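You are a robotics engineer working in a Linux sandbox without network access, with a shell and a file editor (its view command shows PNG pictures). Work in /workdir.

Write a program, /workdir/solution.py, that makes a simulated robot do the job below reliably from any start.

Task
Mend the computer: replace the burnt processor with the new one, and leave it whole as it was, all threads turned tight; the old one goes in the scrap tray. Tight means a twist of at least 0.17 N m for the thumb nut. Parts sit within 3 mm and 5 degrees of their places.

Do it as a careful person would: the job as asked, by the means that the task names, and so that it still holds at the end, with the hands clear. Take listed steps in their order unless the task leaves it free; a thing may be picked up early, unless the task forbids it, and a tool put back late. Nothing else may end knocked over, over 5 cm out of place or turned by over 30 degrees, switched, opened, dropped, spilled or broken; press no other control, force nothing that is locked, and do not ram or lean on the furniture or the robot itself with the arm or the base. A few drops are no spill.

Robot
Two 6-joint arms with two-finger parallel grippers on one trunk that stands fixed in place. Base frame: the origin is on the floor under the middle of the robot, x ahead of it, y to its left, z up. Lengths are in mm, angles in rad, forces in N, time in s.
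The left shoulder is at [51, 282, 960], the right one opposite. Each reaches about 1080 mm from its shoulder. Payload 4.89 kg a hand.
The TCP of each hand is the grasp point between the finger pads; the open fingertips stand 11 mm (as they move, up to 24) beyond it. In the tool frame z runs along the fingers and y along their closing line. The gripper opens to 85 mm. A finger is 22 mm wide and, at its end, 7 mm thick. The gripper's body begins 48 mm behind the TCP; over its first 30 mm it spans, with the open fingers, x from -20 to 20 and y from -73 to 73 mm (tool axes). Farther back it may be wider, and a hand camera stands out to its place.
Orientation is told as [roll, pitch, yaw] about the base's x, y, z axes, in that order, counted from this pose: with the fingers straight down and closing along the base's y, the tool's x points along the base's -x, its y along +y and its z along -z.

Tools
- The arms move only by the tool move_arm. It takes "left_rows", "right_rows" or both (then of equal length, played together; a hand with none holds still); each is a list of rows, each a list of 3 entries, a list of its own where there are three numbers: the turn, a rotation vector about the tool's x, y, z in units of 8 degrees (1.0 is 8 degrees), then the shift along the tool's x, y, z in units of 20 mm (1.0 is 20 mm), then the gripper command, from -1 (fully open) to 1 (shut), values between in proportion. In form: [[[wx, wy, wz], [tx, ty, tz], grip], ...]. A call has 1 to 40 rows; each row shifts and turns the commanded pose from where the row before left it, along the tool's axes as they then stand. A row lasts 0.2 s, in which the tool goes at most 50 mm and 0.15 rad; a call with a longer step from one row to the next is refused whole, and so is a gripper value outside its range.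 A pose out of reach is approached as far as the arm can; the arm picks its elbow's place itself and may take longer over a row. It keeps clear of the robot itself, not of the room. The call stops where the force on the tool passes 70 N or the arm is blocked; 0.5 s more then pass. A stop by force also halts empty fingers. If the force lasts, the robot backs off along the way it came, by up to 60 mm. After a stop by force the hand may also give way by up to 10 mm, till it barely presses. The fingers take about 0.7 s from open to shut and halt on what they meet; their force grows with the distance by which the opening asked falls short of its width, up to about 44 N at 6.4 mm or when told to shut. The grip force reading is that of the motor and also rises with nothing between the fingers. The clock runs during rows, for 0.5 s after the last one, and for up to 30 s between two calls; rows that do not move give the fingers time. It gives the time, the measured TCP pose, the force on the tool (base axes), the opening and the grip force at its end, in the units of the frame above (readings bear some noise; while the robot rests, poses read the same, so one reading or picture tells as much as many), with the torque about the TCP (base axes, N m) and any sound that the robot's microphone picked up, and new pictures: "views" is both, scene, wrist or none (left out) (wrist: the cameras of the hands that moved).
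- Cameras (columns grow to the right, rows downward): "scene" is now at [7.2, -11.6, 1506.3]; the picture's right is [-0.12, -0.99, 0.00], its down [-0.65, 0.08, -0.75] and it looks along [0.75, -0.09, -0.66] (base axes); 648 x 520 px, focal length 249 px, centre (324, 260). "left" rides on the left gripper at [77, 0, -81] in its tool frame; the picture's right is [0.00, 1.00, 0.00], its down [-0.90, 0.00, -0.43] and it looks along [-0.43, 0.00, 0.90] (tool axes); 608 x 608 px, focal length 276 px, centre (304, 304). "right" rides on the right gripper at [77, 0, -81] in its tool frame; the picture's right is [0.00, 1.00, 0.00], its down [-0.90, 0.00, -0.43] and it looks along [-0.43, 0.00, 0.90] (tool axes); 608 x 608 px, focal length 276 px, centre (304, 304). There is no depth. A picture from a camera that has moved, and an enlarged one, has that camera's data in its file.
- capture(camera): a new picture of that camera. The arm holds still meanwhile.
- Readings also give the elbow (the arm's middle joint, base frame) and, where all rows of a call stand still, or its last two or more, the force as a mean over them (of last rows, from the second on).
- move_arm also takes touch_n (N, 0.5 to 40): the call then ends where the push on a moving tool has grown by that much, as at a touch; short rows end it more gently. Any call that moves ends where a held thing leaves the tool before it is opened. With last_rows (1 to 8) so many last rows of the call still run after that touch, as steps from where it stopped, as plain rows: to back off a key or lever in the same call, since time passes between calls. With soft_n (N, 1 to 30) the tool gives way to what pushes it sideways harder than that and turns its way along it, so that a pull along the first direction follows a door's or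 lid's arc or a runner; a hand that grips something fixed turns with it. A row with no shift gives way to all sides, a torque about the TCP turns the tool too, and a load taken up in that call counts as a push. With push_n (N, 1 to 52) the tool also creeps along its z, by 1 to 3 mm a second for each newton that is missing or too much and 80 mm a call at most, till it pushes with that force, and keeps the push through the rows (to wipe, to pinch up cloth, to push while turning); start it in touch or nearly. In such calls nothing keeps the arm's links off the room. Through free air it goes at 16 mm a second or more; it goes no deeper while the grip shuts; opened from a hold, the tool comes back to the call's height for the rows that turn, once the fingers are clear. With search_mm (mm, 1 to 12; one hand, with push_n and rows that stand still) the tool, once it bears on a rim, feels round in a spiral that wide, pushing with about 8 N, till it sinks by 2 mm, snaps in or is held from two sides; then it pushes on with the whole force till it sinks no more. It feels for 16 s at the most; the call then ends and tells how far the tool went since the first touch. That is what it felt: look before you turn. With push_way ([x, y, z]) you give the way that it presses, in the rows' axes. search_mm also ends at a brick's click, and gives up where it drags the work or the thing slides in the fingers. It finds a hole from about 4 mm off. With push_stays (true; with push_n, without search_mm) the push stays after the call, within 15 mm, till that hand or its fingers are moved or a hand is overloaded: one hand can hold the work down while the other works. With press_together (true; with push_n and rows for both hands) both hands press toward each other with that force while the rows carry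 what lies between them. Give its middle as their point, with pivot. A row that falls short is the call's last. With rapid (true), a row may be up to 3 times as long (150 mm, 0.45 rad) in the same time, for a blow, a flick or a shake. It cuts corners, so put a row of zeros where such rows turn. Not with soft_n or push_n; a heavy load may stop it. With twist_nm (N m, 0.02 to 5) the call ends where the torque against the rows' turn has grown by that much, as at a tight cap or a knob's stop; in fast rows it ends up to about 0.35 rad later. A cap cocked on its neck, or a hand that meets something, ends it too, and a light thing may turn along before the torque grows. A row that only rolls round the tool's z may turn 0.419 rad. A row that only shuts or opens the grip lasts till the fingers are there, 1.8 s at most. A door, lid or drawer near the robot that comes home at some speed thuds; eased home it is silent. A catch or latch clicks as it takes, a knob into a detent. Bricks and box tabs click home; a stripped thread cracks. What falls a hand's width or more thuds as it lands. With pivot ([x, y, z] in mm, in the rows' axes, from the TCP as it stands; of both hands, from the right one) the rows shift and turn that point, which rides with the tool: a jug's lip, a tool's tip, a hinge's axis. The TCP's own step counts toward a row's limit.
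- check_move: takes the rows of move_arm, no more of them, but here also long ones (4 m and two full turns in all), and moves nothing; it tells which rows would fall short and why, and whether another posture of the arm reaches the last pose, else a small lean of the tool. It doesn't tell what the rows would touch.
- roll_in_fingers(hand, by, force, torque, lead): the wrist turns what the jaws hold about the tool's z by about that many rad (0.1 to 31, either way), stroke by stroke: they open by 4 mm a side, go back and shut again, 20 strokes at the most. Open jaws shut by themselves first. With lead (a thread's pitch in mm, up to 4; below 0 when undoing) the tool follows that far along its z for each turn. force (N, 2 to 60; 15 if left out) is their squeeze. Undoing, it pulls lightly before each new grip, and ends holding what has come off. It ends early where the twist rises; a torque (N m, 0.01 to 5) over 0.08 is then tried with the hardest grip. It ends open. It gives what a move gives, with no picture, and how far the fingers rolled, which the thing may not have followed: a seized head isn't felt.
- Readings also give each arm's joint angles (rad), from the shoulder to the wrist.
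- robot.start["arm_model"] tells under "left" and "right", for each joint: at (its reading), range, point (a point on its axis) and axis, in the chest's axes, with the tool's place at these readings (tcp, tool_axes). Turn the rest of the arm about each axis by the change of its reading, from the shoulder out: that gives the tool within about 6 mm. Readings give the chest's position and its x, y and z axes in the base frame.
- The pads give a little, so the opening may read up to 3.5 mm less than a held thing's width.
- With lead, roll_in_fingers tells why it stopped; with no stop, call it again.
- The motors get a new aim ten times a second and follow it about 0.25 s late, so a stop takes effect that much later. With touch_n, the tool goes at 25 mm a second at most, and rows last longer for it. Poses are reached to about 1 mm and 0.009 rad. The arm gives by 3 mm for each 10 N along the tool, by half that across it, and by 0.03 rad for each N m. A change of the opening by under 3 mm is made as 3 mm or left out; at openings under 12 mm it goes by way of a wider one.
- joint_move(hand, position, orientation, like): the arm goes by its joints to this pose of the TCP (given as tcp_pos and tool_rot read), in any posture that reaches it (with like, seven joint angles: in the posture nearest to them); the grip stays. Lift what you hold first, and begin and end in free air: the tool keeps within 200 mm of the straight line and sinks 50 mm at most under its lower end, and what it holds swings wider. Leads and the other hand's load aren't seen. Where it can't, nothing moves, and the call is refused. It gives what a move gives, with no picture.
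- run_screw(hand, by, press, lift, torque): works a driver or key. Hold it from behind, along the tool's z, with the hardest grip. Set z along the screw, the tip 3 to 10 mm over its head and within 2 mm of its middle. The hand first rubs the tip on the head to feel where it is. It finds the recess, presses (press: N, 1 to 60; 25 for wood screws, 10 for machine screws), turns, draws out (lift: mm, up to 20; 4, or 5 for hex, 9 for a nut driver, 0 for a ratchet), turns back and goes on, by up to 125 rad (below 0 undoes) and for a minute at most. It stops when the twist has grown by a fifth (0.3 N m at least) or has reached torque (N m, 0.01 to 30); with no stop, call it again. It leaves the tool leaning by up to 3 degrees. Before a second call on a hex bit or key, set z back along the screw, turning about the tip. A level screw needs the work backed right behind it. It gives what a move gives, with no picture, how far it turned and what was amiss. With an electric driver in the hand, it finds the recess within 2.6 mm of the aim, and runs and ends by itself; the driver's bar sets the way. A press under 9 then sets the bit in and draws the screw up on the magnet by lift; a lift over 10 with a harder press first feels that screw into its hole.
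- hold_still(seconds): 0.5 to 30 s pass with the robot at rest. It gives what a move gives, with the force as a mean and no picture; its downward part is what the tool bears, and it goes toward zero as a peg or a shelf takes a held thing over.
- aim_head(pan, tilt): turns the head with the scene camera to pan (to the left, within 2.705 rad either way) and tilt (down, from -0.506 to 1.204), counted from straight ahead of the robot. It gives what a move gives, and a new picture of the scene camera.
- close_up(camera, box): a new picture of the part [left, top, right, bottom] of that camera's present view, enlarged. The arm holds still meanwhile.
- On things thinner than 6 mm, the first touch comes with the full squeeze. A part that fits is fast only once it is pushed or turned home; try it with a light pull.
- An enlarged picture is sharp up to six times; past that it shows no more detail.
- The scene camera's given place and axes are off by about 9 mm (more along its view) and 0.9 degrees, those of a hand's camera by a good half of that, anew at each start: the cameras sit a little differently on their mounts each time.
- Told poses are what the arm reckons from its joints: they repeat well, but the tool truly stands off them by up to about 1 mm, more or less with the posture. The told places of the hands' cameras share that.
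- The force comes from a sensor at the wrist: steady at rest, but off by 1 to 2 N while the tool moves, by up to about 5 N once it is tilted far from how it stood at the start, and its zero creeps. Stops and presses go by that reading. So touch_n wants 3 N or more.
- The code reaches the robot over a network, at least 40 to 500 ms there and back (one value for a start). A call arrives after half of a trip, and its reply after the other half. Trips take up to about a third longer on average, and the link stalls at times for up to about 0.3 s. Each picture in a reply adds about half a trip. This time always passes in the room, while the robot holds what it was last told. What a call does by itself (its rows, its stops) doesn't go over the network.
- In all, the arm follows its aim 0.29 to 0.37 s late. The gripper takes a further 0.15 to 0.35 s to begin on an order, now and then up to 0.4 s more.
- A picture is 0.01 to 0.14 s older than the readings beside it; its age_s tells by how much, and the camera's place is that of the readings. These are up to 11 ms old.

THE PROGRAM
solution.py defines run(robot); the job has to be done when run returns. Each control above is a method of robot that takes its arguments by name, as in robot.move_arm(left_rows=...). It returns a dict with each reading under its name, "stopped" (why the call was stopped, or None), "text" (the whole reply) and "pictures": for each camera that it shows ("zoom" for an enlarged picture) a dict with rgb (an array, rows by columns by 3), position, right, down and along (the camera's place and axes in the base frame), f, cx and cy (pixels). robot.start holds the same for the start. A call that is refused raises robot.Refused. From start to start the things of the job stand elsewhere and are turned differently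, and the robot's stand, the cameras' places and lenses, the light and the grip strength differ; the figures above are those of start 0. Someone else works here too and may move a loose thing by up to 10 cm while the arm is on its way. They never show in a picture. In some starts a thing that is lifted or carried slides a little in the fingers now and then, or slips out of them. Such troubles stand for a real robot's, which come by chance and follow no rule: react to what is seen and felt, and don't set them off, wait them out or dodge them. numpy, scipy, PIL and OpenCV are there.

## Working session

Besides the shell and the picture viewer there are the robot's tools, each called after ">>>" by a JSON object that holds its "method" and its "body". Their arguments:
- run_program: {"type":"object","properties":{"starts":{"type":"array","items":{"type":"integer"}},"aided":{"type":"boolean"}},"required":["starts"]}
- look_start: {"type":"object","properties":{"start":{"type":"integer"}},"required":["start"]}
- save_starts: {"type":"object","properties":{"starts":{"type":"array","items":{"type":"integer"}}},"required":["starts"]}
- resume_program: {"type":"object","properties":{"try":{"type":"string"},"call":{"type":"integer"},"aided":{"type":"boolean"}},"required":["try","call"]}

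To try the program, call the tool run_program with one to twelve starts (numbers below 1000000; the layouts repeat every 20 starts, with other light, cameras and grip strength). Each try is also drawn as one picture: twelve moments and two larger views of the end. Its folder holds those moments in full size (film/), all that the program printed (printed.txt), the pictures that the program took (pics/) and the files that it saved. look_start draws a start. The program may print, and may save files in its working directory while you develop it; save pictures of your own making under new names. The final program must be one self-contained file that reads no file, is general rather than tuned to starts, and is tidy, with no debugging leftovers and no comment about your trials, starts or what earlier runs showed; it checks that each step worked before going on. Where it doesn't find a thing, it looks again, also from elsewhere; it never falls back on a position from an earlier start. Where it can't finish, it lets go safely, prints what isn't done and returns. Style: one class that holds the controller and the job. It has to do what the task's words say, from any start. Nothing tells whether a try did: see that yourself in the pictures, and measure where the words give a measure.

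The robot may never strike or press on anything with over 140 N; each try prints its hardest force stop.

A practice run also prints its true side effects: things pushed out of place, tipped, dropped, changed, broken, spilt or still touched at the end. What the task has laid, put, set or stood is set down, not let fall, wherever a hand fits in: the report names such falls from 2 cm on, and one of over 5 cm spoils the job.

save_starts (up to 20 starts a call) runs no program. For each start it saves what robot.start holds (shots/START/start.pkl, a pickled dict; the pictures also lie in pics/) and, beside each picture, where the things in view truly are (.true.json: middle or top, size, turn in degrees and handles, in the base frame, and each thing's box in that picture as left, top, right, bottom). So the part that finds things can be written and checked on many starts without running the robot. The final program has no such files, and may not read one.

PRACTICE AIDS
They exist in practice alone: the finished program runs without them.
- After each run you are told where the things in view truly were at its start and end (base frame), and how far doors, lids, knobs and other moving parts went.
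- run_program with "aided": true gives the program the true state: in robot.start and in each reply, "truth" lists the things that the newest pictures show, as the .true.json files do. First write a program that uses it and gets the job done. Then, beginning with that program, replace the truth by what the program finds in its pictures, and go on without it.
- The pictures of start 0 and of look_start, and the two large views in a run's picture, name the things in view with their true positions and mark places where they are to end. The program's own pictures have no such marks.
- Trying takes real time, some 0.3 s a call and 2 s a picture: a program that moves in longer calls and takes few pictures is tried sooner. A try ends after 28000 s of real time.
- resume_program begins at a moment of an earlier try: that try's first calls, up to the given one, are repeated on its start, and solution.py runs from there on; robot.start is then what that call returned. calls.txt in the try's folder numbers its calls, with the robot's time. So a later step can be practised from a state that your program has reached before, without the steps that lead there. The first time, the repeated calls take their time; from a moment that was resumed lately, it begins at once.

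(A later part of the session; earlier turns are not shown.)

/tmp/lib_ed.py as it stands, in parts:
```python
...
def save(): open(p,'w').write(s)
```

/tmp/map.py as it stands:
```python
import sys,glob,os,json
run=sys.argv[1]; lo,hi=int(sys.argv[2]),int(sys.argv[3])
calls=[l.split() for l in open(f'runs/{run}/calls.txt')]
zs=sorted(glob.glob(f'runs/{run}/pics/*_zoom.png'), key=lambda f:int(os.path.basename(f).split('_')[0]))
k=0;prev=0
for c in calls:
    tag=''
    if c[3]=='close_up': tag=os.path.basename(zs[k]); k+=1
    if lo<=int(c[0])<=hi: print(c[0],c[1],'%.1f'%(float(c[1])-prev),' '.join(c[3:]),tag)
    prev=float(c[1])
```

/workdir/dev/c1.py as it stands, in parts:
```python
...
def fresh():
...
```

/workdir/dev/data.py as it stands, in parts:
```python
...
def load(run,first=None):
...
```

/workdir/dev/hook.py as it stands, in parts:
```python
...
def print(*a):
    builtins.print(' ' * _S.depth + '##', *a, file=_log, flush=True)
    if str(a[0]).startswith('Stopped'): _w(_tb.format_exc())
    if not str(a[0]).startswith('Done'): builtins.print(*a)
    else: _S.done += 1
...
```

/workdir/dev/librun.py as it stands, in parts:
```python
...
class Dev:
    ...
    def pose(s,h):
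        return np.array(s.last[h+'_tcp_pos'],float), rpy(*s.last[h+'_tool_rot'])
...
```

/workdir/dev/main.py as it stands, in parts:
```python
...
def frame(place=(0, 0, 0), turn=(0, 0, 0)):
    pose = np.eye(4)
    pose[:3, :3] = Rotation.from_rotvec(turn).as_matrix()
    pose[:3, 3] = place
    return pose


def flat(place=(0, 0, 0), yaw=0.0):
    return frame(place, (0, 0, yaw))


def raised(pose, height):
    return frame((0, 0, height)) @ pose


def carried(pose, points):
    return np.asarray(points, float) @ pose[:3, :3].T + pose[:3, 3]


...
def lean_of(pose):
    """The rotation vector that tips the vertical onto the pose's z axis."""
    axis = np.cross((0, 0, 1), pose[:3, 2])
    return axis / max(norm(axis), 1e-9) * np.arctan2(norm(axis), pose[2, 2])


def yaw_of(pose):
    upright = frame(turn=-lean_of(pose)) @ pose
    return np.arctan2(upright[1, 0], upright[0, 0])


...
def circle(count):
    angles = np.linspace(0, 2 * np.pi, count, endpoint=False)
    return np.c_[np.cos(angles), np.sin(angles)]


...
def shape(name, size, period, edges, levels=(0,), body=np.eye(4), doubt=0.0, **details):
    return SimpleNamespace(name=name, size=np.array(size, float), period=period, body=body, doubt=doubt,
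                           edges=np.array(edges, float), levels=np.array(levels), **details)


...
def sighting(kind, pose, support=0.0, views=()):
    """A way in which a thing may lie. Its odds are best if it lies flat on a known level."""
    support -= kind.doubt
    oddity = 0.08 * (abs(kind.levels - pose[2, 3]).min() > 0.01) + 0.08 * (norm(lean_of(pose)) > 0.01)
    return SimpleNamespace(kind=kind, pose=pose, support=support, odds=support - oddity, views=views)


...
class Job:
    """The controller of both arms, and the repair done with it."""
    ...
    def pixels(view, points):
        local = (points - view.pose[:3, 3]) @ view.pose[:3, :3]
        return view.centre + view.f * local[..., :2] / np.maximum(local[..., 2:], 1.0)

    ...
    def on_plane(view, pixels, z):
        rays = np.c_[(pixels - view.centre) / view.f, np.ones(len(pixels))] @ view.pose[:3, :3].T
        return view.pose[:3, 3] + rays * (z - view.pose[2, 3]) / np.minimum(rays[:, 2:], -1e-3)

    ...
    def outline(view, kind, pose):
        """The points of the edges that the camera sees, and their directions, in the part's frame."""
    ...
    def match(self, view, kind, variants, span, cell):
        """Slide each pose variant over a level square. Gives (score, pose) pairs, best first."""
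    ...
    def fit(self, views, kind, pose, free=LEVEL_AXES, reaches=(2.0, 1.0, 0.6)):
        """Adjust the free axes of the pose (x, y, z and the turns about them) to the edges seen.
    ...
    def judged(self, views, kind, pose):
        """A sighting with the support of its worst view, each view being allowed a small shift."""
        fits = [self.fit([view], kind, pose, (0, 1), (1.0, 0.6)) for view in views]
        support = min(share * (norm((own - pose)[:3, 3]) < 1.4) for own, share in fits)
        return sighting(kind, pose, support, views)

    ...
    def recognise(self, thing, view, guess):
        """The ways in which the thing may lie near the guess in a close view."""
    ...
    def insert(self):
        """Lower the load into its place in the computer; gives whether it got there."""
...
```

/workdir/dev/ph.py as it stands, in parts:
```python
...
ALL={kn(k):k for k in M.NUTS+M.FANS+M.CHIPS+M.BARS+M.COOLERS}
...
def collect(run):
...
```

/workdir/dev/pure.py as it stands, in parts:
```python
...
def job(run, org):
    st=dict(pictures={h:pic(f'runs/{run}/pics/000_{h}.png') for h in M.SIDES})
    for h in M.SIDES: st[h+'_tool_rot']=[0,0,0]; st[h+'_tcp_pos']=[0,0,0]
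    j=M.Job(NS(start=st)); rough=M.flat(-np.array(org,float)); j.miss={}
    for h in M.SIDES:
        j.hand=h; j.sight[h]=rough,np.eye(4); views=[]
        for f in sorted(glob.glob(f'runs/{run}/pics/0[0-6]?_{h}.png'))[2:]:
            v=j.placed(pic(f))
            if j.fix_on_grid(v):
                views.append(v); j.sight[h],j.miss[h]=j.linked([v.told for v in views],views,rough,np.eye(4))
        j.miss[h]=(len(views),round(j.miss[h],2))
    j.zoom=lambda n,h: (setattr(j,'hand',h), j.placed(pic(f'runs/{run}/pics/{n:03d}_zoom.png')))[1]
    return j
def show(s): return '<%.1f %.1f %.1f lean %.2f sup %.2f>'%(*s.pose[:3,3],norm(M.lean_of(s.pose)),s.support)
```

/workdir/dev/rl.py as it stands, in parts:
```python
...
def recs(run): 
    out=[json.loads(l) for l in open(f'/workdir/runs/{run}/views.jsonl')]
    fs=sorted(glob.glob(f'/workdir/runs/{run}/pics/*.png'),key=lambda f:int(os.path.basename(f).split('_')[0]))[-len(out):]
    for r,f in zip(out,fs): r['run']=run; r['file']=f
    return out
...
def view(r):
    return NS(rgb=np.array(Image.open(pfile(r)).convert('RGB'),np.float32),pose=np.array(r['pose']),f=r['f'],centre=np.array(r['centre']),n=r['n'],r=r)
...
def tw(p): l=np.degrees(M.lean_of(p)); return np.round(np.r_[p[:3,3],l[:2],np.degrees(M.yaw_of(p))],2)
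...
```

View /tmp/m.png

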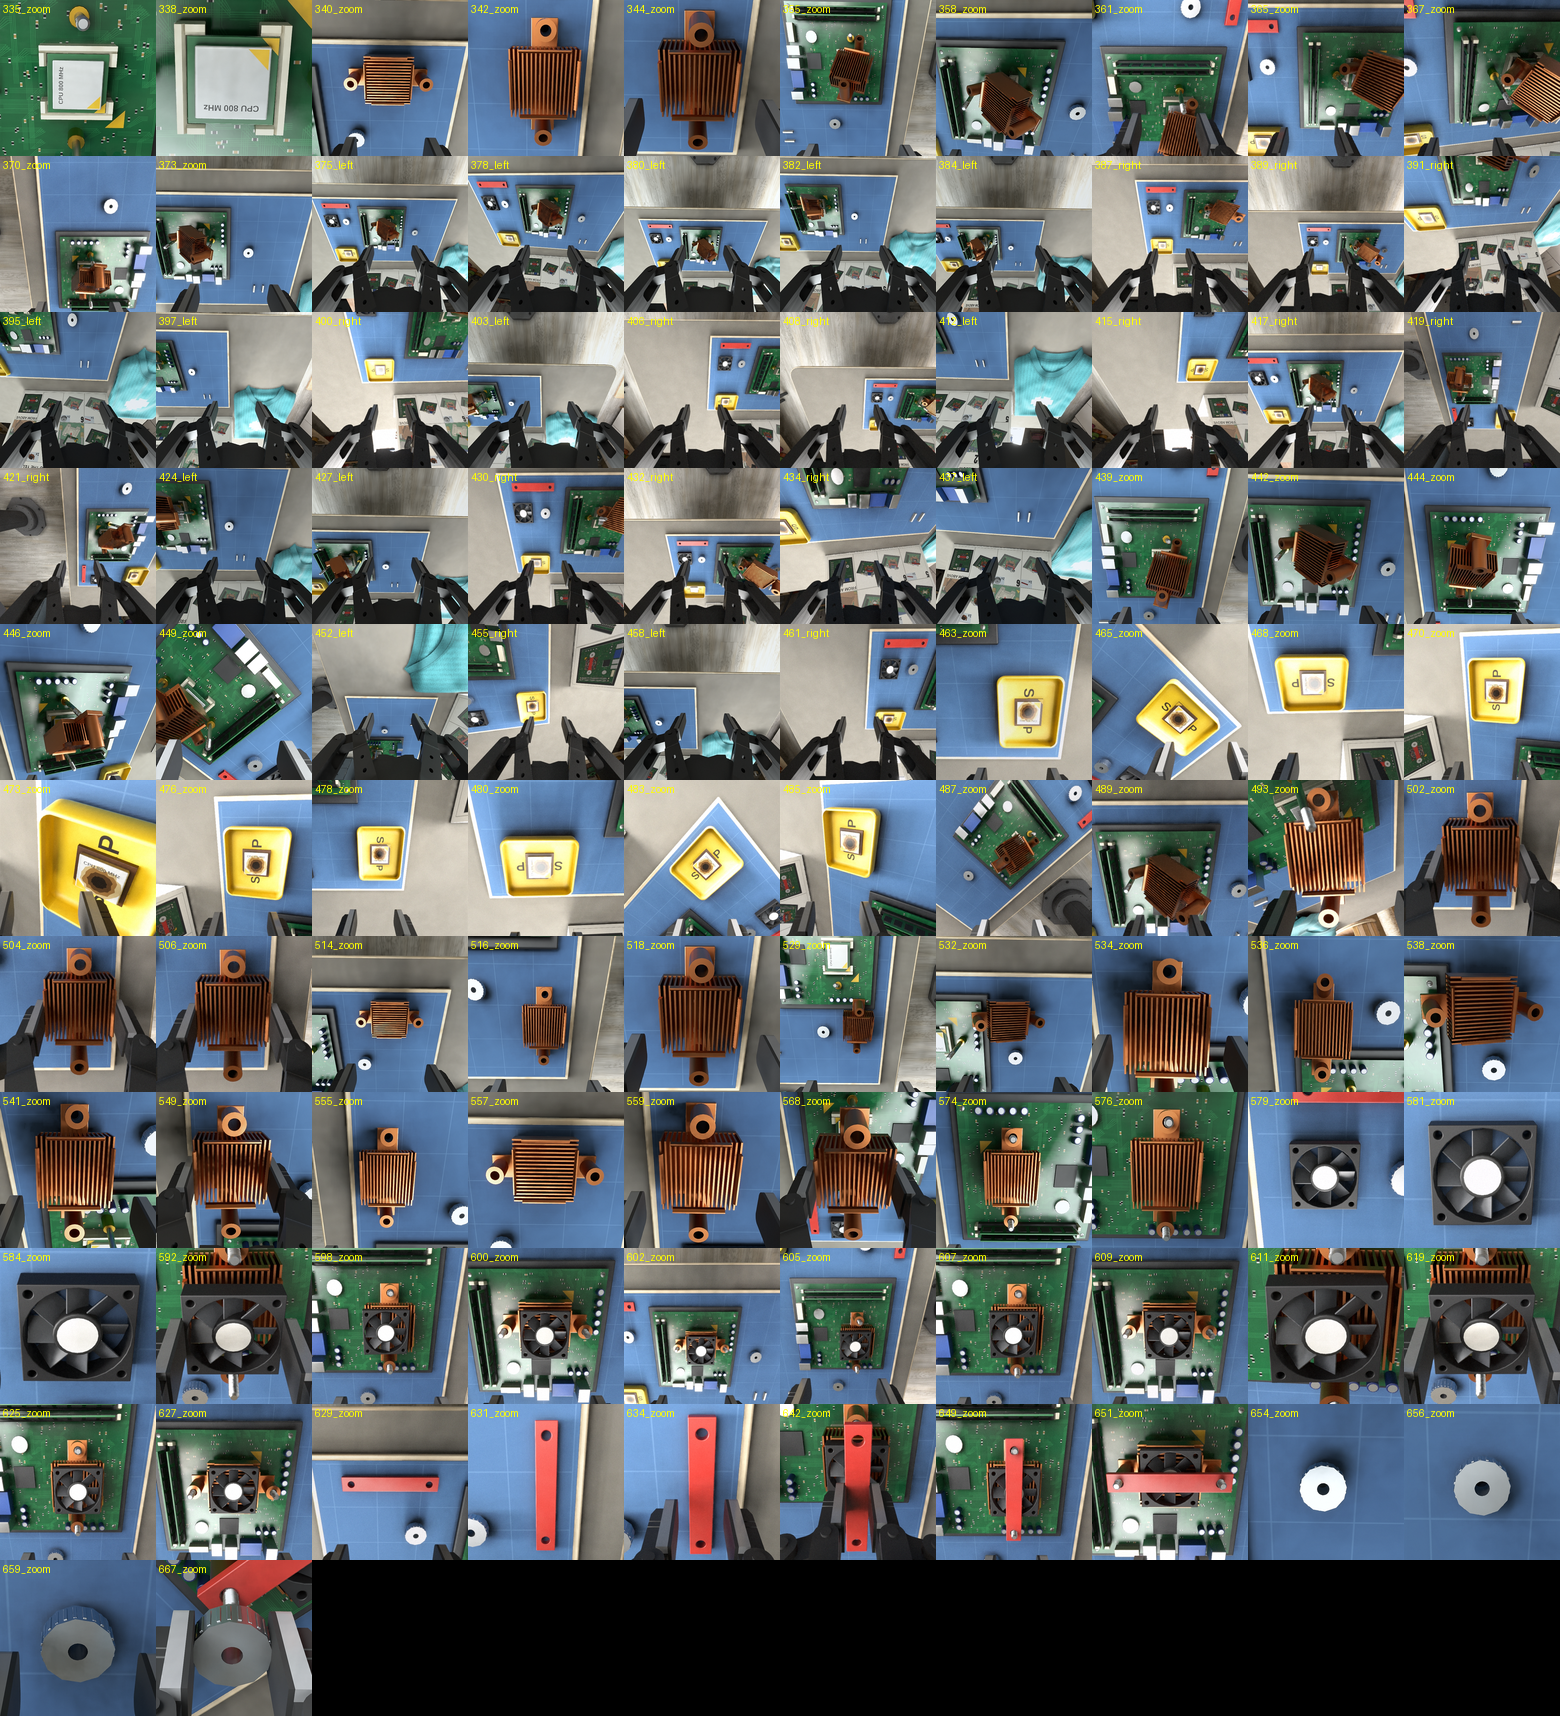

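```bash
cd /workdir && export OMP_NUM_THREADS=1 && python3 /tmp/map.py 038_start402 296 345 | awk '{printf "%s:%s%s ", $1,$3,($5?"["$5"]":"")}' | sed 's/_zoom.png//g'; echo; cat > /tmp/c402.py <<'E'
import sys,time,pickle; sys.path.insert(0,'/workdir/dev')
from pure import *
run='038_start402'
j=job(run,(815.4,-20,749)); print(j.miss)
seat=M.flat((-60.4,0,0)); j.board.pose=seat; j.seat=seat; j.tray.pose=M.flat((100,-190,0)); j.new.pose=M.raised(seat,24.2)
c=j.stack[0]; c.fallen=True
V={}
for n in (355,358,361,365,367,370,373,439,442,444,446,449,487,489,493):
    best=None
    for h in ('left','right'):
        v=j.zoom(n,h); s,p=j.match(v,M.BOARD,[seat],4,1.0)[0]; sup=j.fit([v],M.BOARD,seat)[1]
        if best is None or sup>best[0]: best=(sup,h,v)
    V[n]=best[2]; v=best[2]
    print(n,best[1],'%.2f'%best[0],'eye',np.round(v.pose[:3,3]),'f',round(v.f),'centre@z70',np.round(j.on_plane(v,np.array([[304.,304.]]),70)[0,:2]))
pickle.dump((j.sight,V),open('/tmp/v402.pkl','wb'))
for n in (487,489):
    g=M.sighting(M.COOLER,M.flat((-60,20,50)))
    t=time.time(); f=j.recognise(c,V[n],g); print(n,[(s.kind is M.COOLER,show(s),np.round(M.lean_of(s.pose),2),round(M.yaw_of(s.pose),2)) for s in f],time.time()-t)
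E
python3 /tmp/c402.py
```

```text
296:4.8 297:0.3[342] 298:2.8 299:0.2[344] 300:1.8 301:4.1 302:2.1 303:1.3 304:1.5 305:2.6 306:1.2 307:1.9 308:1.4 309:2.3 310:0.2[355] 311:21.9 312:0.2[358] 313:23.9 314:4.7 315:0.3[361] 316:17.3 317:3.7 318:0.2[365] 319:21.1 320:0.2[367] 321:23.0 322:0.3[370] 323:19.0 324:4.4 325:0.3[373] 326:15.4 327:0.3 328:6.5 329:0.2 330:6.4 331:0.2 332:4.9 333:0.2 334:5.4 335:0.2 336:6.1 337:4.1 338:0.3 339:5.5 340:0.2 341:5.0 342:0.3 343:8.0 344:4.9 345:0.2 
{'left': (10, np.float64(0.08)), 'right': (11, np.float64(0.14))}
355 left 0.90 eye [-63. -23. 321.] f 580 centre@z70 [-73.  18.]
358 left 0.79 eye [-146.   14.  242.] f 566 centre@z70 [-96.  18.]
361 right 0.73 eye [ -38. -139.  219.] f 546 centre@z70 [-43. -79.]
365 right 0.78 eye [-97. -85. 219.] f 462 centre@z70 [-64. -64.]
367 right 0.72 eye [-159. -112.  184.] f 537 centre@z70 [-84. -72.]
370 right 0.82 eye [-90. 143. 321.] f 610 centre@z70 [-85.  92.]
373 left 0.82 eye [-139.   80.  321.] f 504 centre@z70 [-85.  90.]
439 left 0.87 eye [-47. -55. 251.] f 476 centre@z70 [-63. -35.]
442 left 0.82 eye [-109.    4.  251.] f 566 centre@z70 [-74.  17.]
444 left 0.77 eye [-64.  61. 251.] f 552 centre@z70 [-46.  36.]
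446 left 0.61 eye [-123.   98.  216.] f 524 centre@z70 [-58.  53.]
449 left 0.79 eye [ 40.  37. 251.] f 704 centre@z70 [ -3. -25.]
487 right 0.94 eye [-26. -11. 338.] f 519 centre@z70 [-66.  14.]
489 right 0.78 eye [-128.    0.  224.] f 532 centre@z70 [-94.   9.]
493 right 0.39 eye [ -72. -119.  156.] f 732 centre@z70 [-55.  11.]
487 [(True, '<-63.9 6.6 48.5 lean 0.00 sup 0.72>', array([0., 0., 0.]), np.float64(-0.12)), (True, '<-70.5 1.6 0.0 lean 0.00 sup 0.68>', array([0., 0., 0.]), np.float64(-0.17)), (False, '<-52.5 5.8 0.0 lean 0.00 sup 0.63>', array([0., 0., 0.]), np.float64(2.96)), (True, '<-70.4 1.6 0.0 lean 0.00 sup 0.69>', array([0., 0., 0.]), np.float64(-0.17)), (False, '<-67.4 -2.8 67.6 lean 0.00 sup 0.65>', array([0., 0., 0.]), np.float64(1.58)), (True, '<-71.0 14.2 20.7 lean 0.71 sup 0.81>', array([ 0.64,  0.31, -0.  ]), np.float64(-0.35)), (False, '<-71.0 8.9 73.7 lean 0.34 sup 0.64>', array([ 0.24,  0.24, -0.  ]), np.float64(1.46)), (False, '<-90.1 2.2 57.4 lean 0.94 sup 0.78>', array([ 0.1 ,  0.94, -0.  ]), np.float64(1.47))] 16.469104051589966
489 [(False, '<-29.9 -5.1 0.0 lean 0.00 sup 0.62>', array([0., 0., 0.]), np.float64(2.47)), (False, '<-34.2 1.5 -11.2 lean 0.00 sup 0.72>', array([0., 0., 0.]), np.float64(-0.39)), (True, '<-57.8 17.8 35.9 lean 0.74 sup 0.62>', array([ 0.71,  0.19, -0.  ]), np.float64(1.2)), (False, '<-75.9 8.1 45.9 lean 0.24 sup 0.65>', array([-0.22, -0.1 ,  0.  ]), np.float64(-0.07)), (False, '<-38.9 -24.7 7.3 lean 1.01 sup 0.73>', array([ 0.98, -0.22,  0.  ]), np.float64(-0.9))] 16.384583473205566
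```

```bash
cd /workdir && python3 - <<'E'
from PIL import Image, ImageDraw
ns=(355,358,361,365,367,439,442,444,487,489,493,529); S=390
M=Image.new('RGB',(4*S,3*S))
for i,n in enumerate(ns):
    im=Image.open(f'runs/038_start402/pics/{n}_zoom.png').convert('RGB').resize((S,S),Image.LANCZOS); ImageDraw.Draw(im).text((3,3),str(n),fill=(255,255,0)); M.paste(im,(i%4*S,i//4*S))
M.save('/tmp/m.png')
E
```

```text
(no output)
```

View /tmp/m.png

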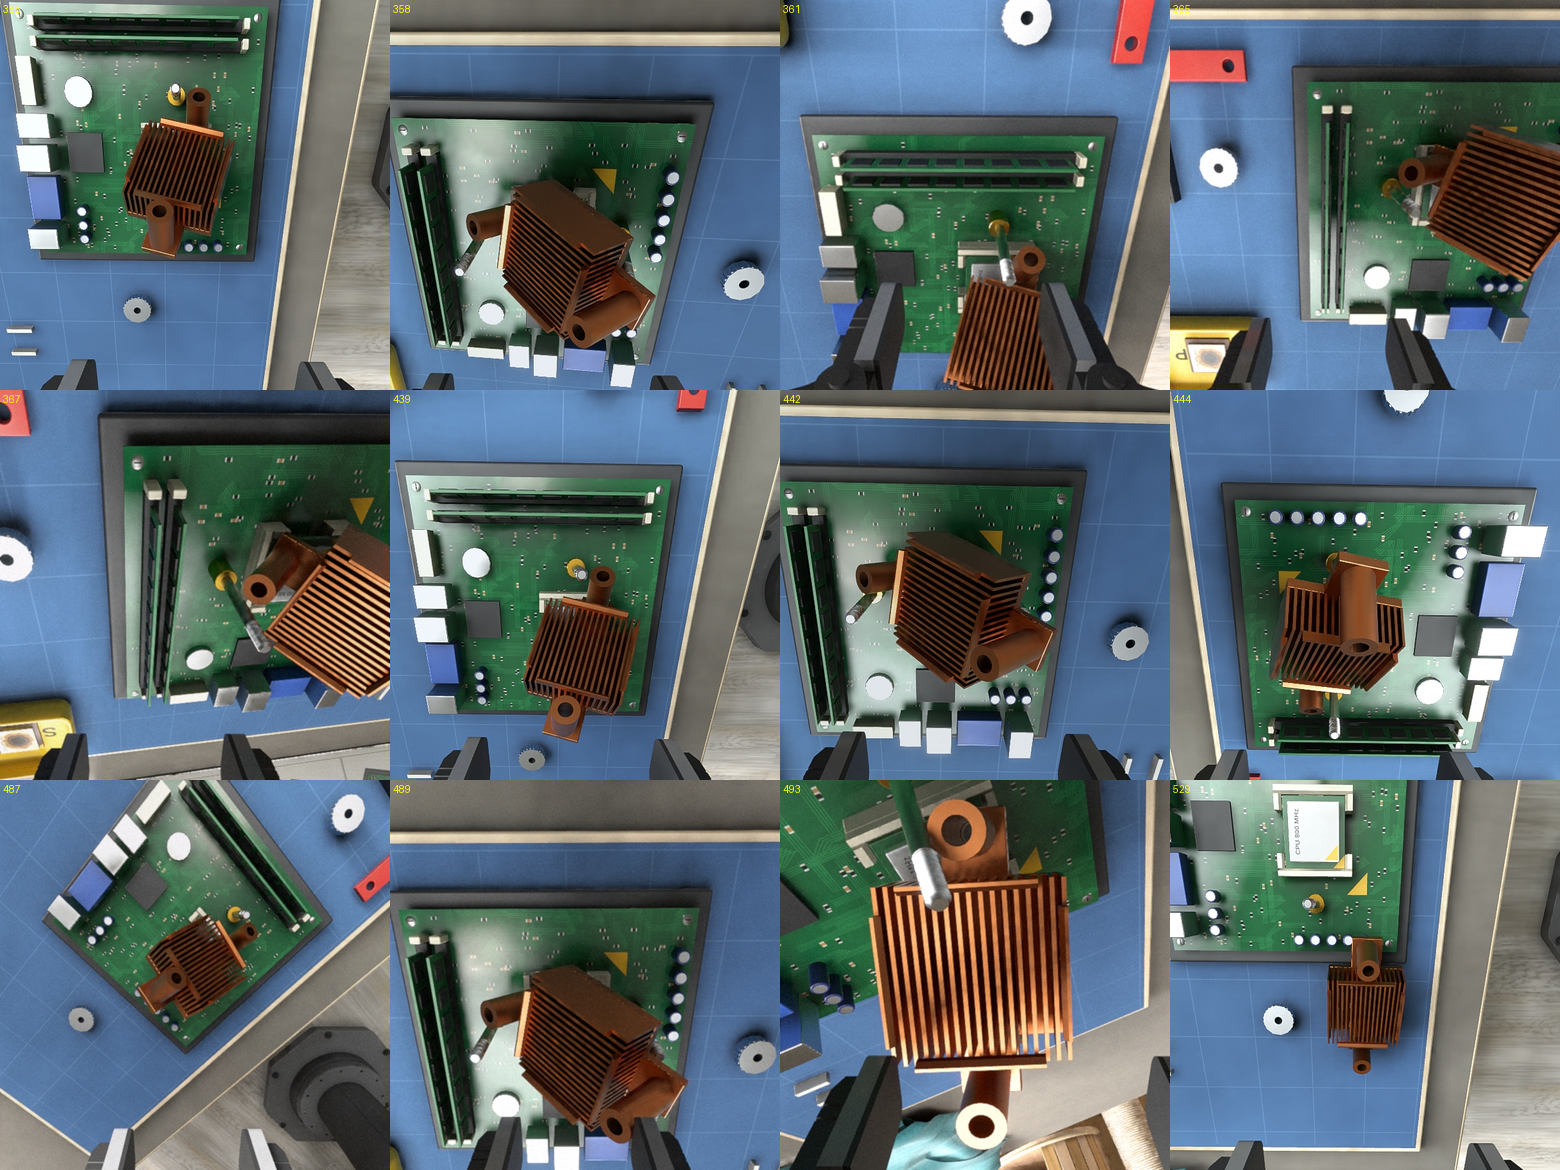

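```bash
cd /workdir && export OMP_NUM_THREADS=1 && cat > /tmp/c402b.py <<'E'
import sys,time,pickle; sys.path.insert(0,'/workdir/dev')
from pure import *
import cv2
sight,V=pickle.load(open('/tmp/v402.pkl','rb'))
j=M.Job.__new__(M.Job)
best=[]
for z in (35,45,55,65):
  for yaw in (-0.35,-0.15):
    for ln in ((0.64,0.31),(0.7,0.1)):
        p0=M.frame((-70,14,z),(*ln,0))@M.flat(yaw=yaw)
        p0=j.match(V[487],M.COOLER,[p0],15,1.0)[0][1]
        p=j.fit([V[487]],M.COOLER,p0,M.ALL_AXES,(4,2,1))[0]
        p,s=j.fit([V[n] for n in (355,358,439,442,487,489)],M.COOLER,p,M.ALL_AXES,(6,4,2,1,0.6))
        best.append((s,p))
s,p=max(best,key=M.first); print(s,np.round(p[:3,3],1),M.lean_of(p),M.yaw_of(p)); np.save('/tmp/p402.npy',p)
ims=[]
for n in (355,358,361,439,442,444,487,489):
    v=V[n]; im=v.rgb.astype(np.uint8).copy(); pts,_=j.outline(v,M.COOLER,p)
    for x,y in j.pixels(v,M.carried(p,pts)): cv2.circle(im,(int(x),int(y)),1,(0,255,255),-1)
    print(n,'%.2f'%j.judged([v],M.COOLER,p).support,len(pts),'facing %.2f'%(p[:3,2]@(v.pose-p)[:3,3]/norm((v.pose-p)[:3,3])))
    ims.append(cv2.resize(im,(390,390),interpolation=cv2.INTER_AREA))
Image.fromarray(np.vstack([np.hstack(ims[:4]),np.hstack(ims[4:])])).save('/tmp/m.png')
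E
python3 /tmp/c402b.py
```

```text
0.5372340425531915 [-63.2  16.5  58.2] [ 0.76069668  0.09291777 -0.        ] -0.30358688343189727
355 0.78 204 facing 0.81
358 0.65 156 facing 0.63
361 0.69 204 facing 1.00
439 0.76 204 facing 0.92
442 0.68 188 facing 0.72
444 0.00 114 facing 0.55
487 0.74 200 facing 0.79
489 0.58 172 facing 0.70
```

View /tmp/m.png

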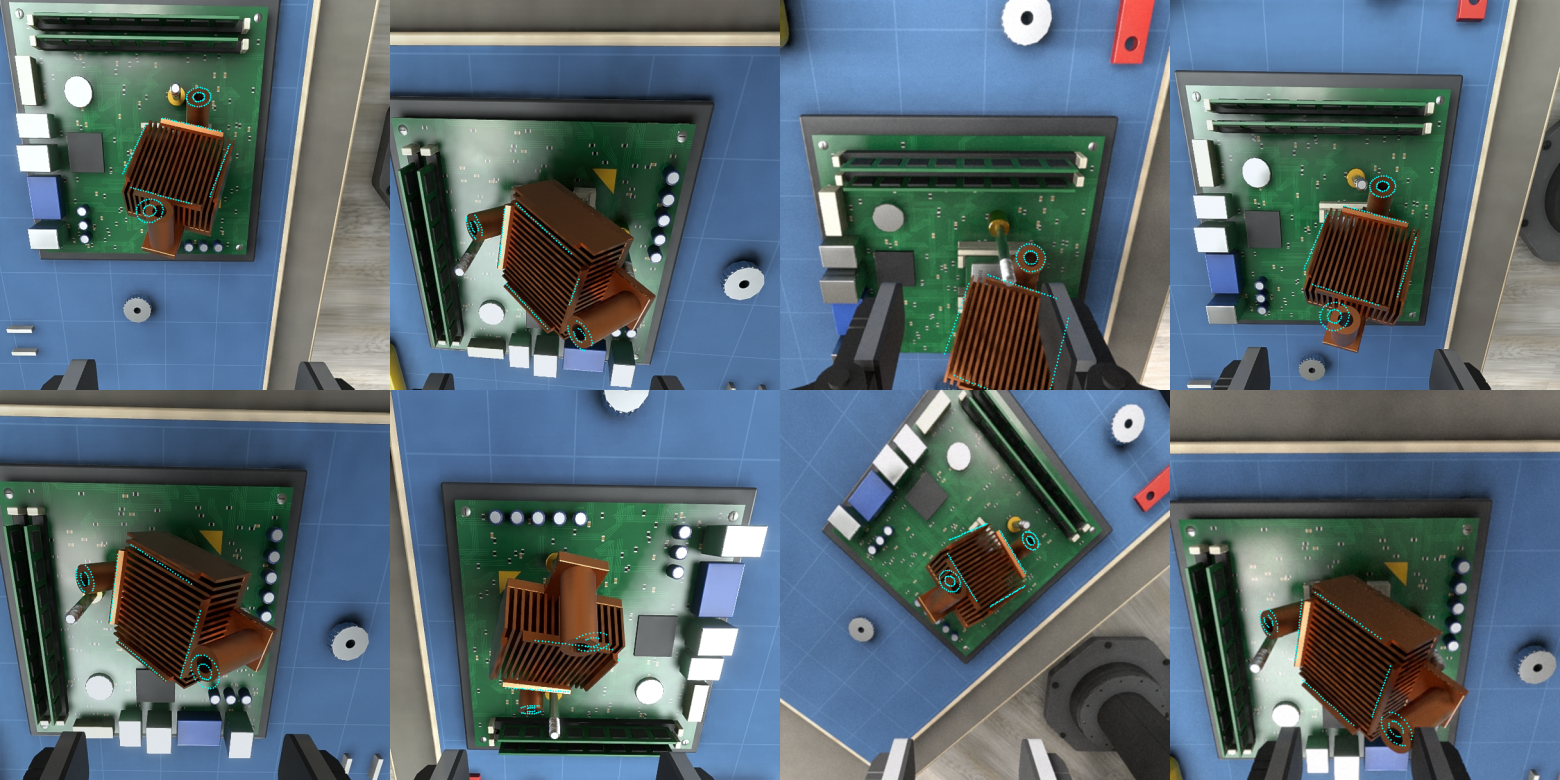

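```bash
cd /workdir && cat dev/reg.py; cat dev/ph.py; cat dev/drop.py; cat dev/s_cool.py; ls runs | awk -F_ '{print $1}' | uniq -c | tail -14
```

```text
"""reg.py RUN... : replay inspect on recorded pictures"""
exec(open('/workdir/dev/c1.py').read().split("if __name__")[0])
ALL={kn(k):k for k in M.NUTS+M.FANS+M.CHIPS+M.BARS+M.COOLERS+(M.TRAY,M.SOCKET,M.BOARD)}
TN={'nut':'nut','bar':'bar','fan':'fan','cooler':'copper','tray':'scrap tray','chip':'processor'}
def truth(r,name,pose):
    c=[t for t in r['truth'] if TN.get(name,'??') in t['name'] and 'centre' in t]
    if not c or r['org'] is None: return None
    t=min(c,key=lambda t:norm(np.array(t['centre'])-r['org']-pose[:3,3])); return t
def groups(run):
    out=[]
    for r in recs(run):
        if r['caller']!='inspect': out.append([]); continue
        if out and out[-1] and out[-1][-1]['kind'].split('_')[0]==r['kind'].split('_')[0] and norm(np.array(out[-1][-1]['guess'])[:2,3]-np.array(r['guess'])[:2,3])<45: out[-1].append(r)
        else: out.append([r])
    return [g for g in out if g]
def replay(g,fallen=False,guess=None,verbose=False):
    j=fresh(); k=ALL[g[0]['kind']]; gp=np.array(g[0]['guess']) if guess is None else guess
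    t=truth(g[-1],k.name,gp)
    th={'nut':j.nuts[0],'bar':j.stack[2],'fan':j.stack[1],'cooler':j.stack[0],'tray':j.tray,'board':j.board,'socket':M.item('socket',M.SOCKET),
        'chip':j.new if (t and 'new' in t['name']) or (not t and not 236<g[0]['n']<268) else j.burnt}[k.name]
    th.fallen=fallen and th in j.parts
    it=iter(g); cur=[None]
    def vantage(*a):
        cur[0]=next(it,None); return cur[0] is not None
    j.vantage=vantage; j.close_up=lambda *a: view(cur[0])
    if verbose:
        old=j.confirm; orec=j.recognise
        def rec_(a,b,c):
            r=orec(a,b,c); print('   rec',b.n,[(kn(s.kind),tw(s.pose).round(1).tolist(),round(float(s.support),2)) for s in r]); return r
        def conf(a,ss,l):
            for s in M.likeliest(ss)[:5]: print('      ',kn(s.kind),tw(s.pose),round(s.support,2),round(s.odds,2),[v.n for v in s.views])
            return old(a,ss,l)
        j.confirm=conf; j.recognise=rec_
    sup=[0]; old2=j.confirm
    def c2(a,ss,l):
        if ss: sup[0]=M.likeliest(ss)[0].support
        return old2(a,ss,l)
    j.confirm=c2
    t0=time.time(); ok=j.inspect(th,M.sighting(th.kinds[0] if guess is not None else k,gp),len(g)); dt=time.time()-t0
    err=None
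    if ok:
        t=truth(g[-1],k.name,th.pose)
        if t: err=np.r_[M.carried(th.pose,(0,0,th.kind.size[2]/2))[:2]-(np.array(t['centre'])-g[-1]['org'])[:2],th.pose[2,3]-(t['foot_top_z'][0]-749)]
    return ok,th,sup[0],err,dt,t
if __name__=='__main__':
    fallen='-f' in sys.argv
    for run in [a for a in sys.argv[1:] if a[0]!='-']:
        sups={}
        for g in groups(run):
            ok,th,sup,err,dt,t=replay(g,fallen)
            if ok: sups.setdefault(th.kind.name,[]).append(round(float(sup),2))
            if not ok or sup<0.68 or (err is not None and (abs(err[:2]).max()>1.6 or abs(err[2])>1.5 and th is not None and th.kind.name!='tray')) or norm(M.lean_of(th.pose))>0 or th.kind is not th.kinds[0]:
                print(run,[r['n'] for r in g],th.name,ok,kn(th.kind),None if th.pose is None else tw(th.pose),round(sup,2),None if err is None else err.round(1),'%.1fs'%dt, t and t['tilt'],flush=True)
        print(run,{k:(min(v),np.median(v)) for k,v in sups.items()},flush=True)
"""collect confirmed sightings (with truth) from logs -> /tmp/ph.pkl"""
exec(open('/workdir/dev/c1.py').read().split("if __name__")[0])
import re
ALL={kn(k):k for k in M.NUTS+M.FANS+M.CHIPS+M.BARS+M.COOLERS}
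P=r'\[(-?[\d.]+) (-?[\d.]+) (-?[\d.]+) y(-?[\d.]+) l(-?[\d.]+),(-?[\d.]+)\]'
def pose_of(g):
    x,y,z,yaw,lx,ly=map(float,g); return M.frame((x,y,z),np.radians((lx,ly,0)))@M.flat(yaw=np.radians(yaw))
def collect(run):
    out=[]; pairs=[]; name=None
    for l in open(f'/workdir/runs/{run}/log.txt'):
        m=re.search(r'> inspect (\w+ \w+|\w+) ',l)
        if m: name=m.group(1)
        m=re.search(r'< refine <(\w+) '+P+r' ([\d.]+)> \(v(\d+),v(\d+)\)',l)
        if m: pairs.append(m.groups())
        m=re.search(r'< inspect True (\w+)'+P+r'(TRUE\[(-?[\d.]+) (-?[\d.]+) (-?\d+)\.\.(-?\d+) y(-?\d+) t(\d+)\])?',l)
        if m and m.group(1) in ALL:
            g=m.groups(); pr=[p for p in pairs if p[1:7]==g[1:7]]
            if pr:
                k=ALL[g[0]]; pose=pose_of(g[1:7]); c=M.carried(pose,(0,0,k.size[2]/2))
                ok=g[7] is not None and norm(c-(float(g[8]),float(g[9]),(float(g[10])+float(g[11]))/2))<7
                out.append(dict(run=run,kind=g[0],pose=pose,views=(int(pr[-1][8]),int(pr[-1][9])),support=float(pr[-1][7]),ok=ok,name=name,truth=g[7]))
        if '< inspect' in l: pairs=[]
    return out
def job_at(run,n):
    j=fresh(); sts=[json.loads(l) for l in open(f'/workdir/runs/{run}/states.jsonl')]
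    sts=[s for s in sts if s['n']<=n]
    if not sts: return None
    st=sts[-1]; A=lambda a: None if a is None else np.array(a)
    for t,(k,p,h,f) in zip(j.things,st['things']): t.kind,t.pose,t.home,t.fallen=t.kinds[k],A(p),A(h),f
    j.stands=list(A(st['stands'])); j.seat=A(st['seat'])
    j.base={h:A(v) for h,v in st['base'].items()}; j.aim={h:A(v) for h,v in st['aim'].items()}; j.hand=st['hand']; j.mount={h:A(v) for h,v in st['mount'].items()}
    return j
def thing_of(j,name): return [t for t in j.things if t.name.startswith(name) or name.startswith(t.name)][0]
if __name__=='__main__':
    S=[]
    for run in sorted(os.listdir('/workdir/runs')):
        if run>='019' and os.path.exists(f'/workdir/runs/{run}/states.jsonl'): S+=collect(run)
    pickle.dump(S,open('/tmp/ph.pkl','wb')); print(len(S))
    for s in S:
        if not s['ok'] or '_' in s['kind'] or norm(M.lean_of(s['pose']))>0.01: print(s['run'],s['name'],s['kind'],tw(s['pose']).round(0),s['views'],s['support'],s['ok'],s['truth'])
_P_DROP, _MAX_DROPS = 0.2, 3
def _script(j):
    rng = np.random.default_rng(int(abs(sum(j.robot.start['left_tcp_pos']) + 7 * sum(j.robot.start['right_tcp_pos'])) * 10) + int(j.lens['left'].f * 100))
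    real, drops = j.play, []
    def play(rows, **limits):
        names = [f.name for f in _tb.extract_stack()]
        if j.load and 'travel' in names and len(rows) > 4 and not limits and len(drops) < _MAX_DROPS and all(j.load is not d for d in drops) and rng.random() < _P_DROP * (0.4 if j.load.kind is COOLER else 1):
            drops.append(j.load)
            k = int(rng.integers(4, len(rows) + 1))
            wide = 1 - 2 * (2 * j.load.kind.size[0] + 9) / 85
            rows = [[r[0], r[1], wide if i >= k - 4 else r[2]] for i, r in enumerate(rows[:k])]
            _w('## TEST DROP', j.load.name, 'row', k)
            j.state = j.robot.move_arm(**{j.hand + '_rows': rows})
            j.state = j.robot.move_arm(**{j.hand + '_rows': [[[0, 0, 0], [0, 0, 0], wide]]})
            return real([j.row()]) or 'stopped'
        return real(rows, **limits)
    j.play = play
    j.run()
def _script(j):
    c = j.stack[0]
    j.take_off(c)
    print('off')
    j.fit_in(c)
    print('in')
    j.clear()
     12 025
     12 026
      1 027
     12 028
      1 029
     12 030
     12 031
     12 032
     12 033
     12 034
      2 035
      1 036
      1 037
     12 038
```

```bash
cd /workdir && export OMP_NUM_THREADS=1 && cat dev/c1.py | head -40; cat > /tmp/cs.py <<'E'
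exec(open('/workdir/dev/ph.py').read().split("if __name__=='__main__':\n    S")[0])
S=[]
for run in sorted(os.listdir('/workdir/runs')):
    if run>='019' and os.path.exists(f'/workdir/runs/{run}/states.jsonl'): S+=[s for s in collect(run) if 'cooler' in s['kind']]
pickle.dump(S,open('/tmp/cs.pkl','wb')); print(len(S))
for s in S:
    if '_' in s['kind'] or norm(M.lean_of(s['pose']))>0.01 or (abs(s['pose'][2,3])>1.5 and abs(s['pose'][2,3]-30.3)>1.5): print(s['run'],s['kind'],tw(s['pose']).round(0),s['views'],s['support'],s['ok'],s['truth'])
E
python3 /tmp/cs.py
```

```text
exec(open('/workdir/dev/rl.py').read())
def kn(k): return k.name + ('' if k.body[2, 2] > 0.5 else '_over' if k.body[2, 2] < -0.5 else '_side')
def fresh():
    j=M.Job.__new__(M.Job)
    j.board, j.tray = M.item('mainboard', M.BOARD), M.item('scrap tray', M.TRAY)
    j.new, j.burnt = M.item('new processor', *M.CHIPS), M.item('burnt processor', *M.CHIPS)
    j.nuts = [M.item('first nut', *M.NUTS), M.item('second nut', *M.NUTS)]
    j.stack = [M.item('cooler', *M.COOLERS), M.item('fan', *M.FANS), M.item('clamp bar', *M.BARS)] + j.nuts
    j.parts = [j.new, j.burnt] + j.stack
    j.things = [j.board, j.tray] + j.parts
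    j.load=None; j.stands=[]
    return j
if __name__=='__main__':
  R={r['n']:r for r in recs('015_start0')}
  for name,ns in (('nut_side',(289,291,293,295)),('nut_over',(330,332,334,336)),('nut_side',(354,356,358,360)),('nut',(390,392,394,396)),
                ('fan_side',(416,418,420,422)),('fan_over',(452,454,456,458)),('fan_side',(477,479,481,483)),('fan',(513,515,517,519))):
    print('==',name)
    j=fresh(); th=j.nuts[0] if 'nut' in name else j.stack[1]
    last=None
    for n in ns:
        th.kind=th.kinds[0]; th.fallen=True
        v=view(R[n]); g=np.array(R[n]['guess']); g=M.flat((g[0,3]+5,g[1,3]-7,0),0.3)
        t0=time.time(); found=j.recognise(th,v,M.sighting(th.kind,g))
        print(n,'%.1fs'%(time.time()-t0),[(kn(s.kind),tw(s.pose).tolist(),round(s.support,2)) for s in found])
        if last and found+last[1]:
            for s in found+last[1]:
                p,sup=j.refine([last[0],v],s.kind,s.pose); print('     pair',kn(s.kind),tw(p),round(sup,2))
        last=(v,found)
263
029_start31 cooler_side [-140. -151.    0.    0.    0.  -56.] (241, 239) 0.89 True TRUE[-138.4 -155.0 0..56 y124 t90]
029_start31 cooler_side [-140. -151.    0.    0.    0.  -56.] (245, 243) 0.9 True TRUE[-138.4 -155.0 0..56 y124 t90]
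030_start50 cooler [-102. -136.    9.   10.    3.    0.] (406, 404) 0.97 True TRUE[-100.4 -139.0 0..55 y0 t10]
031_start62 cooler [-68.  16.  62.  39. -19.  -7.] (262, 260) 0.95 True TRUE[-74.4 4.0 22..127 y-1 t43]
031_start65 cooler [-103. -136.    9.   10.    3.    0.] (333, 331) 0.99 True TRUE[-101.4 -139.0 0..55 y0 t10]
031_start70 cooler [-76. -90.  37.  46.   4. 174.] (513, 511) 0.7 True TRUE[-76.4 -104.0 -1..101 y-7 t47]
031_start70 cooler_side [  71. -203.    0.    3.   20.    2.] (573, 577) 0.67 False TRUE[-88.4 -103.0 0..102 y180 t51]
031_start71 cooler_side [168.  86.  -4.   0.  42.   0.] (487, 489) 1.0 False TRUE[-571.4 -209.0 -749..-711 y-35 t0]
032_start74 cooler [-118.   80.   15.  -18.  -30.  -31.] (309, 311) 0.96 True TRUE[-130.4 87.0 0..60 y-31 t27]
032_start74 cooler [-121.   82.   14.  -15.  -25.  -31.] (320, 322) 0.95 True TRUE[-130.4 87.0 0..60 y-31 t27]
032_start74 cooler [-122.   83.   13.  -15.  -25.  -31.] (331, 333) 0.93 True TRUE[-130.4 87.0 0..60 y-31 t27]
032_start74 cooler [-137.   92.    8.    0.    0.  -32.] (345, 343) 0.8 False TRUE[-130.4 87.0 0..60 y-32 t27]
032_start74 cooler [-144.   95.    7.    0.    0.  -32.] (360, 362) 0.79 True TRUE[-139.4 91.0 0..55 y-32 t20]
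032_start74 cooler [-144.   95.    6.    0.    0.  -30.] (371, 369) 0.75 True TRUE[-142.4 93.0 0..54 y-33 t18]
032_start74 cooler [-144.   95.    6.    0.    0.  -30.] (380, 382) 0.84 True TRUE[-142.4 93.0 0..54 y-33 t18]
032_start74 cooler [-141.   93.    5.    4.  -22.  -29.] (391, 393) 0.92 True TRUE[-149.4 91.0 -11..61 y-28 t22]
```

```bash
cd /workdir && export OMP_NUM_THREADS=1 && cat > /tmp/cm.py <<'E'
exec(open('/workdir/dev/ph.py').read().split("if __name__=='__main__':\n    S")[0])
import cv2
from PIL import Image
from itertools import product
S=pickle.load(open('/tmp/cs.pkl','rb'))
def copper(view):
    r,g,b=np.moveaxis(cv2.GaussianBlur(view.rgb,(0,0),3),-1,0)
    return (r>1.25*g)&(r>1.45*b)&(g>0.95*b)
BL=[np.array(list(product((-27.5,27.5),(-27.5,27.5),(0,30.5))))]
for s in (-1,1):
    BL.append(np.array([(x,y+42*s,z) for x,y in 7.5*M.circle(8) for z in (0,38.2)]))
    BL.append(np.array(list(product((-9,9),(27*s,51*s),(0,3)))))
def sil(j,view,pose):
    m=np.zeros(view.rgb.shape[:2],np.uint8)
    for b in BL: cv2.fillConvexPoly(m,cv2.convexHull(j.pixels(view,M.carried(pose,b)).astype(np.int32)),1)
    return m>0
j=fresh(); ims=[]; seen=set(); R={}; ious=[]
for s in S:
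    if not s['ok'] and s['truth']: continue
    if s['run'] not in R: R[s['run']]={r['n']:r for r in recs(s['run'])}
    for n in s['views']:
        v=view(R[s['run']][n]); c=copper(v); m=sil(j,v,s['pose']@ALL[s['kind']].body)
        near=cv2.dilate(m.astype(np.uint8),np.ones((3,3)),iterations=int(12*v.f/norm((v.pose-s['pose'])[:3,3])))>0
        iou=(c&m).sum()/((c&near)|m).sum()
        im=v.rgb.copy(); im[c&~m]=(255,0,255); im[m&~c]=im[m&~c]*0.5+(0,127,127)
        im=cv2.resize(im.astype(np.uint8),(195,195),interpolation=cv2.INTER_AREA); cv2.putText(im,'%s/%d %.2f'%(s['run'][:3]+s['run'][9:],n,iou),(2,12),0,0.4,(255,255,0))
        ious.append((iou,im))
ious.sort(key=M.first); a=np.array([i for i,_ in ious]); print(len(a),np.percentile(a,[0,1,5,10,25,50,75,100]).round(2))
ims=[im for _,im in ious[:24]+ious[24::len(ious)//8][:8]]
Image.fromarray(np.vstack([np.hstack(ims[k:k+8]) for k in range(0,32,8)])).save('/tmp/m.png')
E
python3 /tmp/cm.py
```

```text
518 [0.31 0.57 0.67 0.73 0.79 0.85 0.89 0.93]
```

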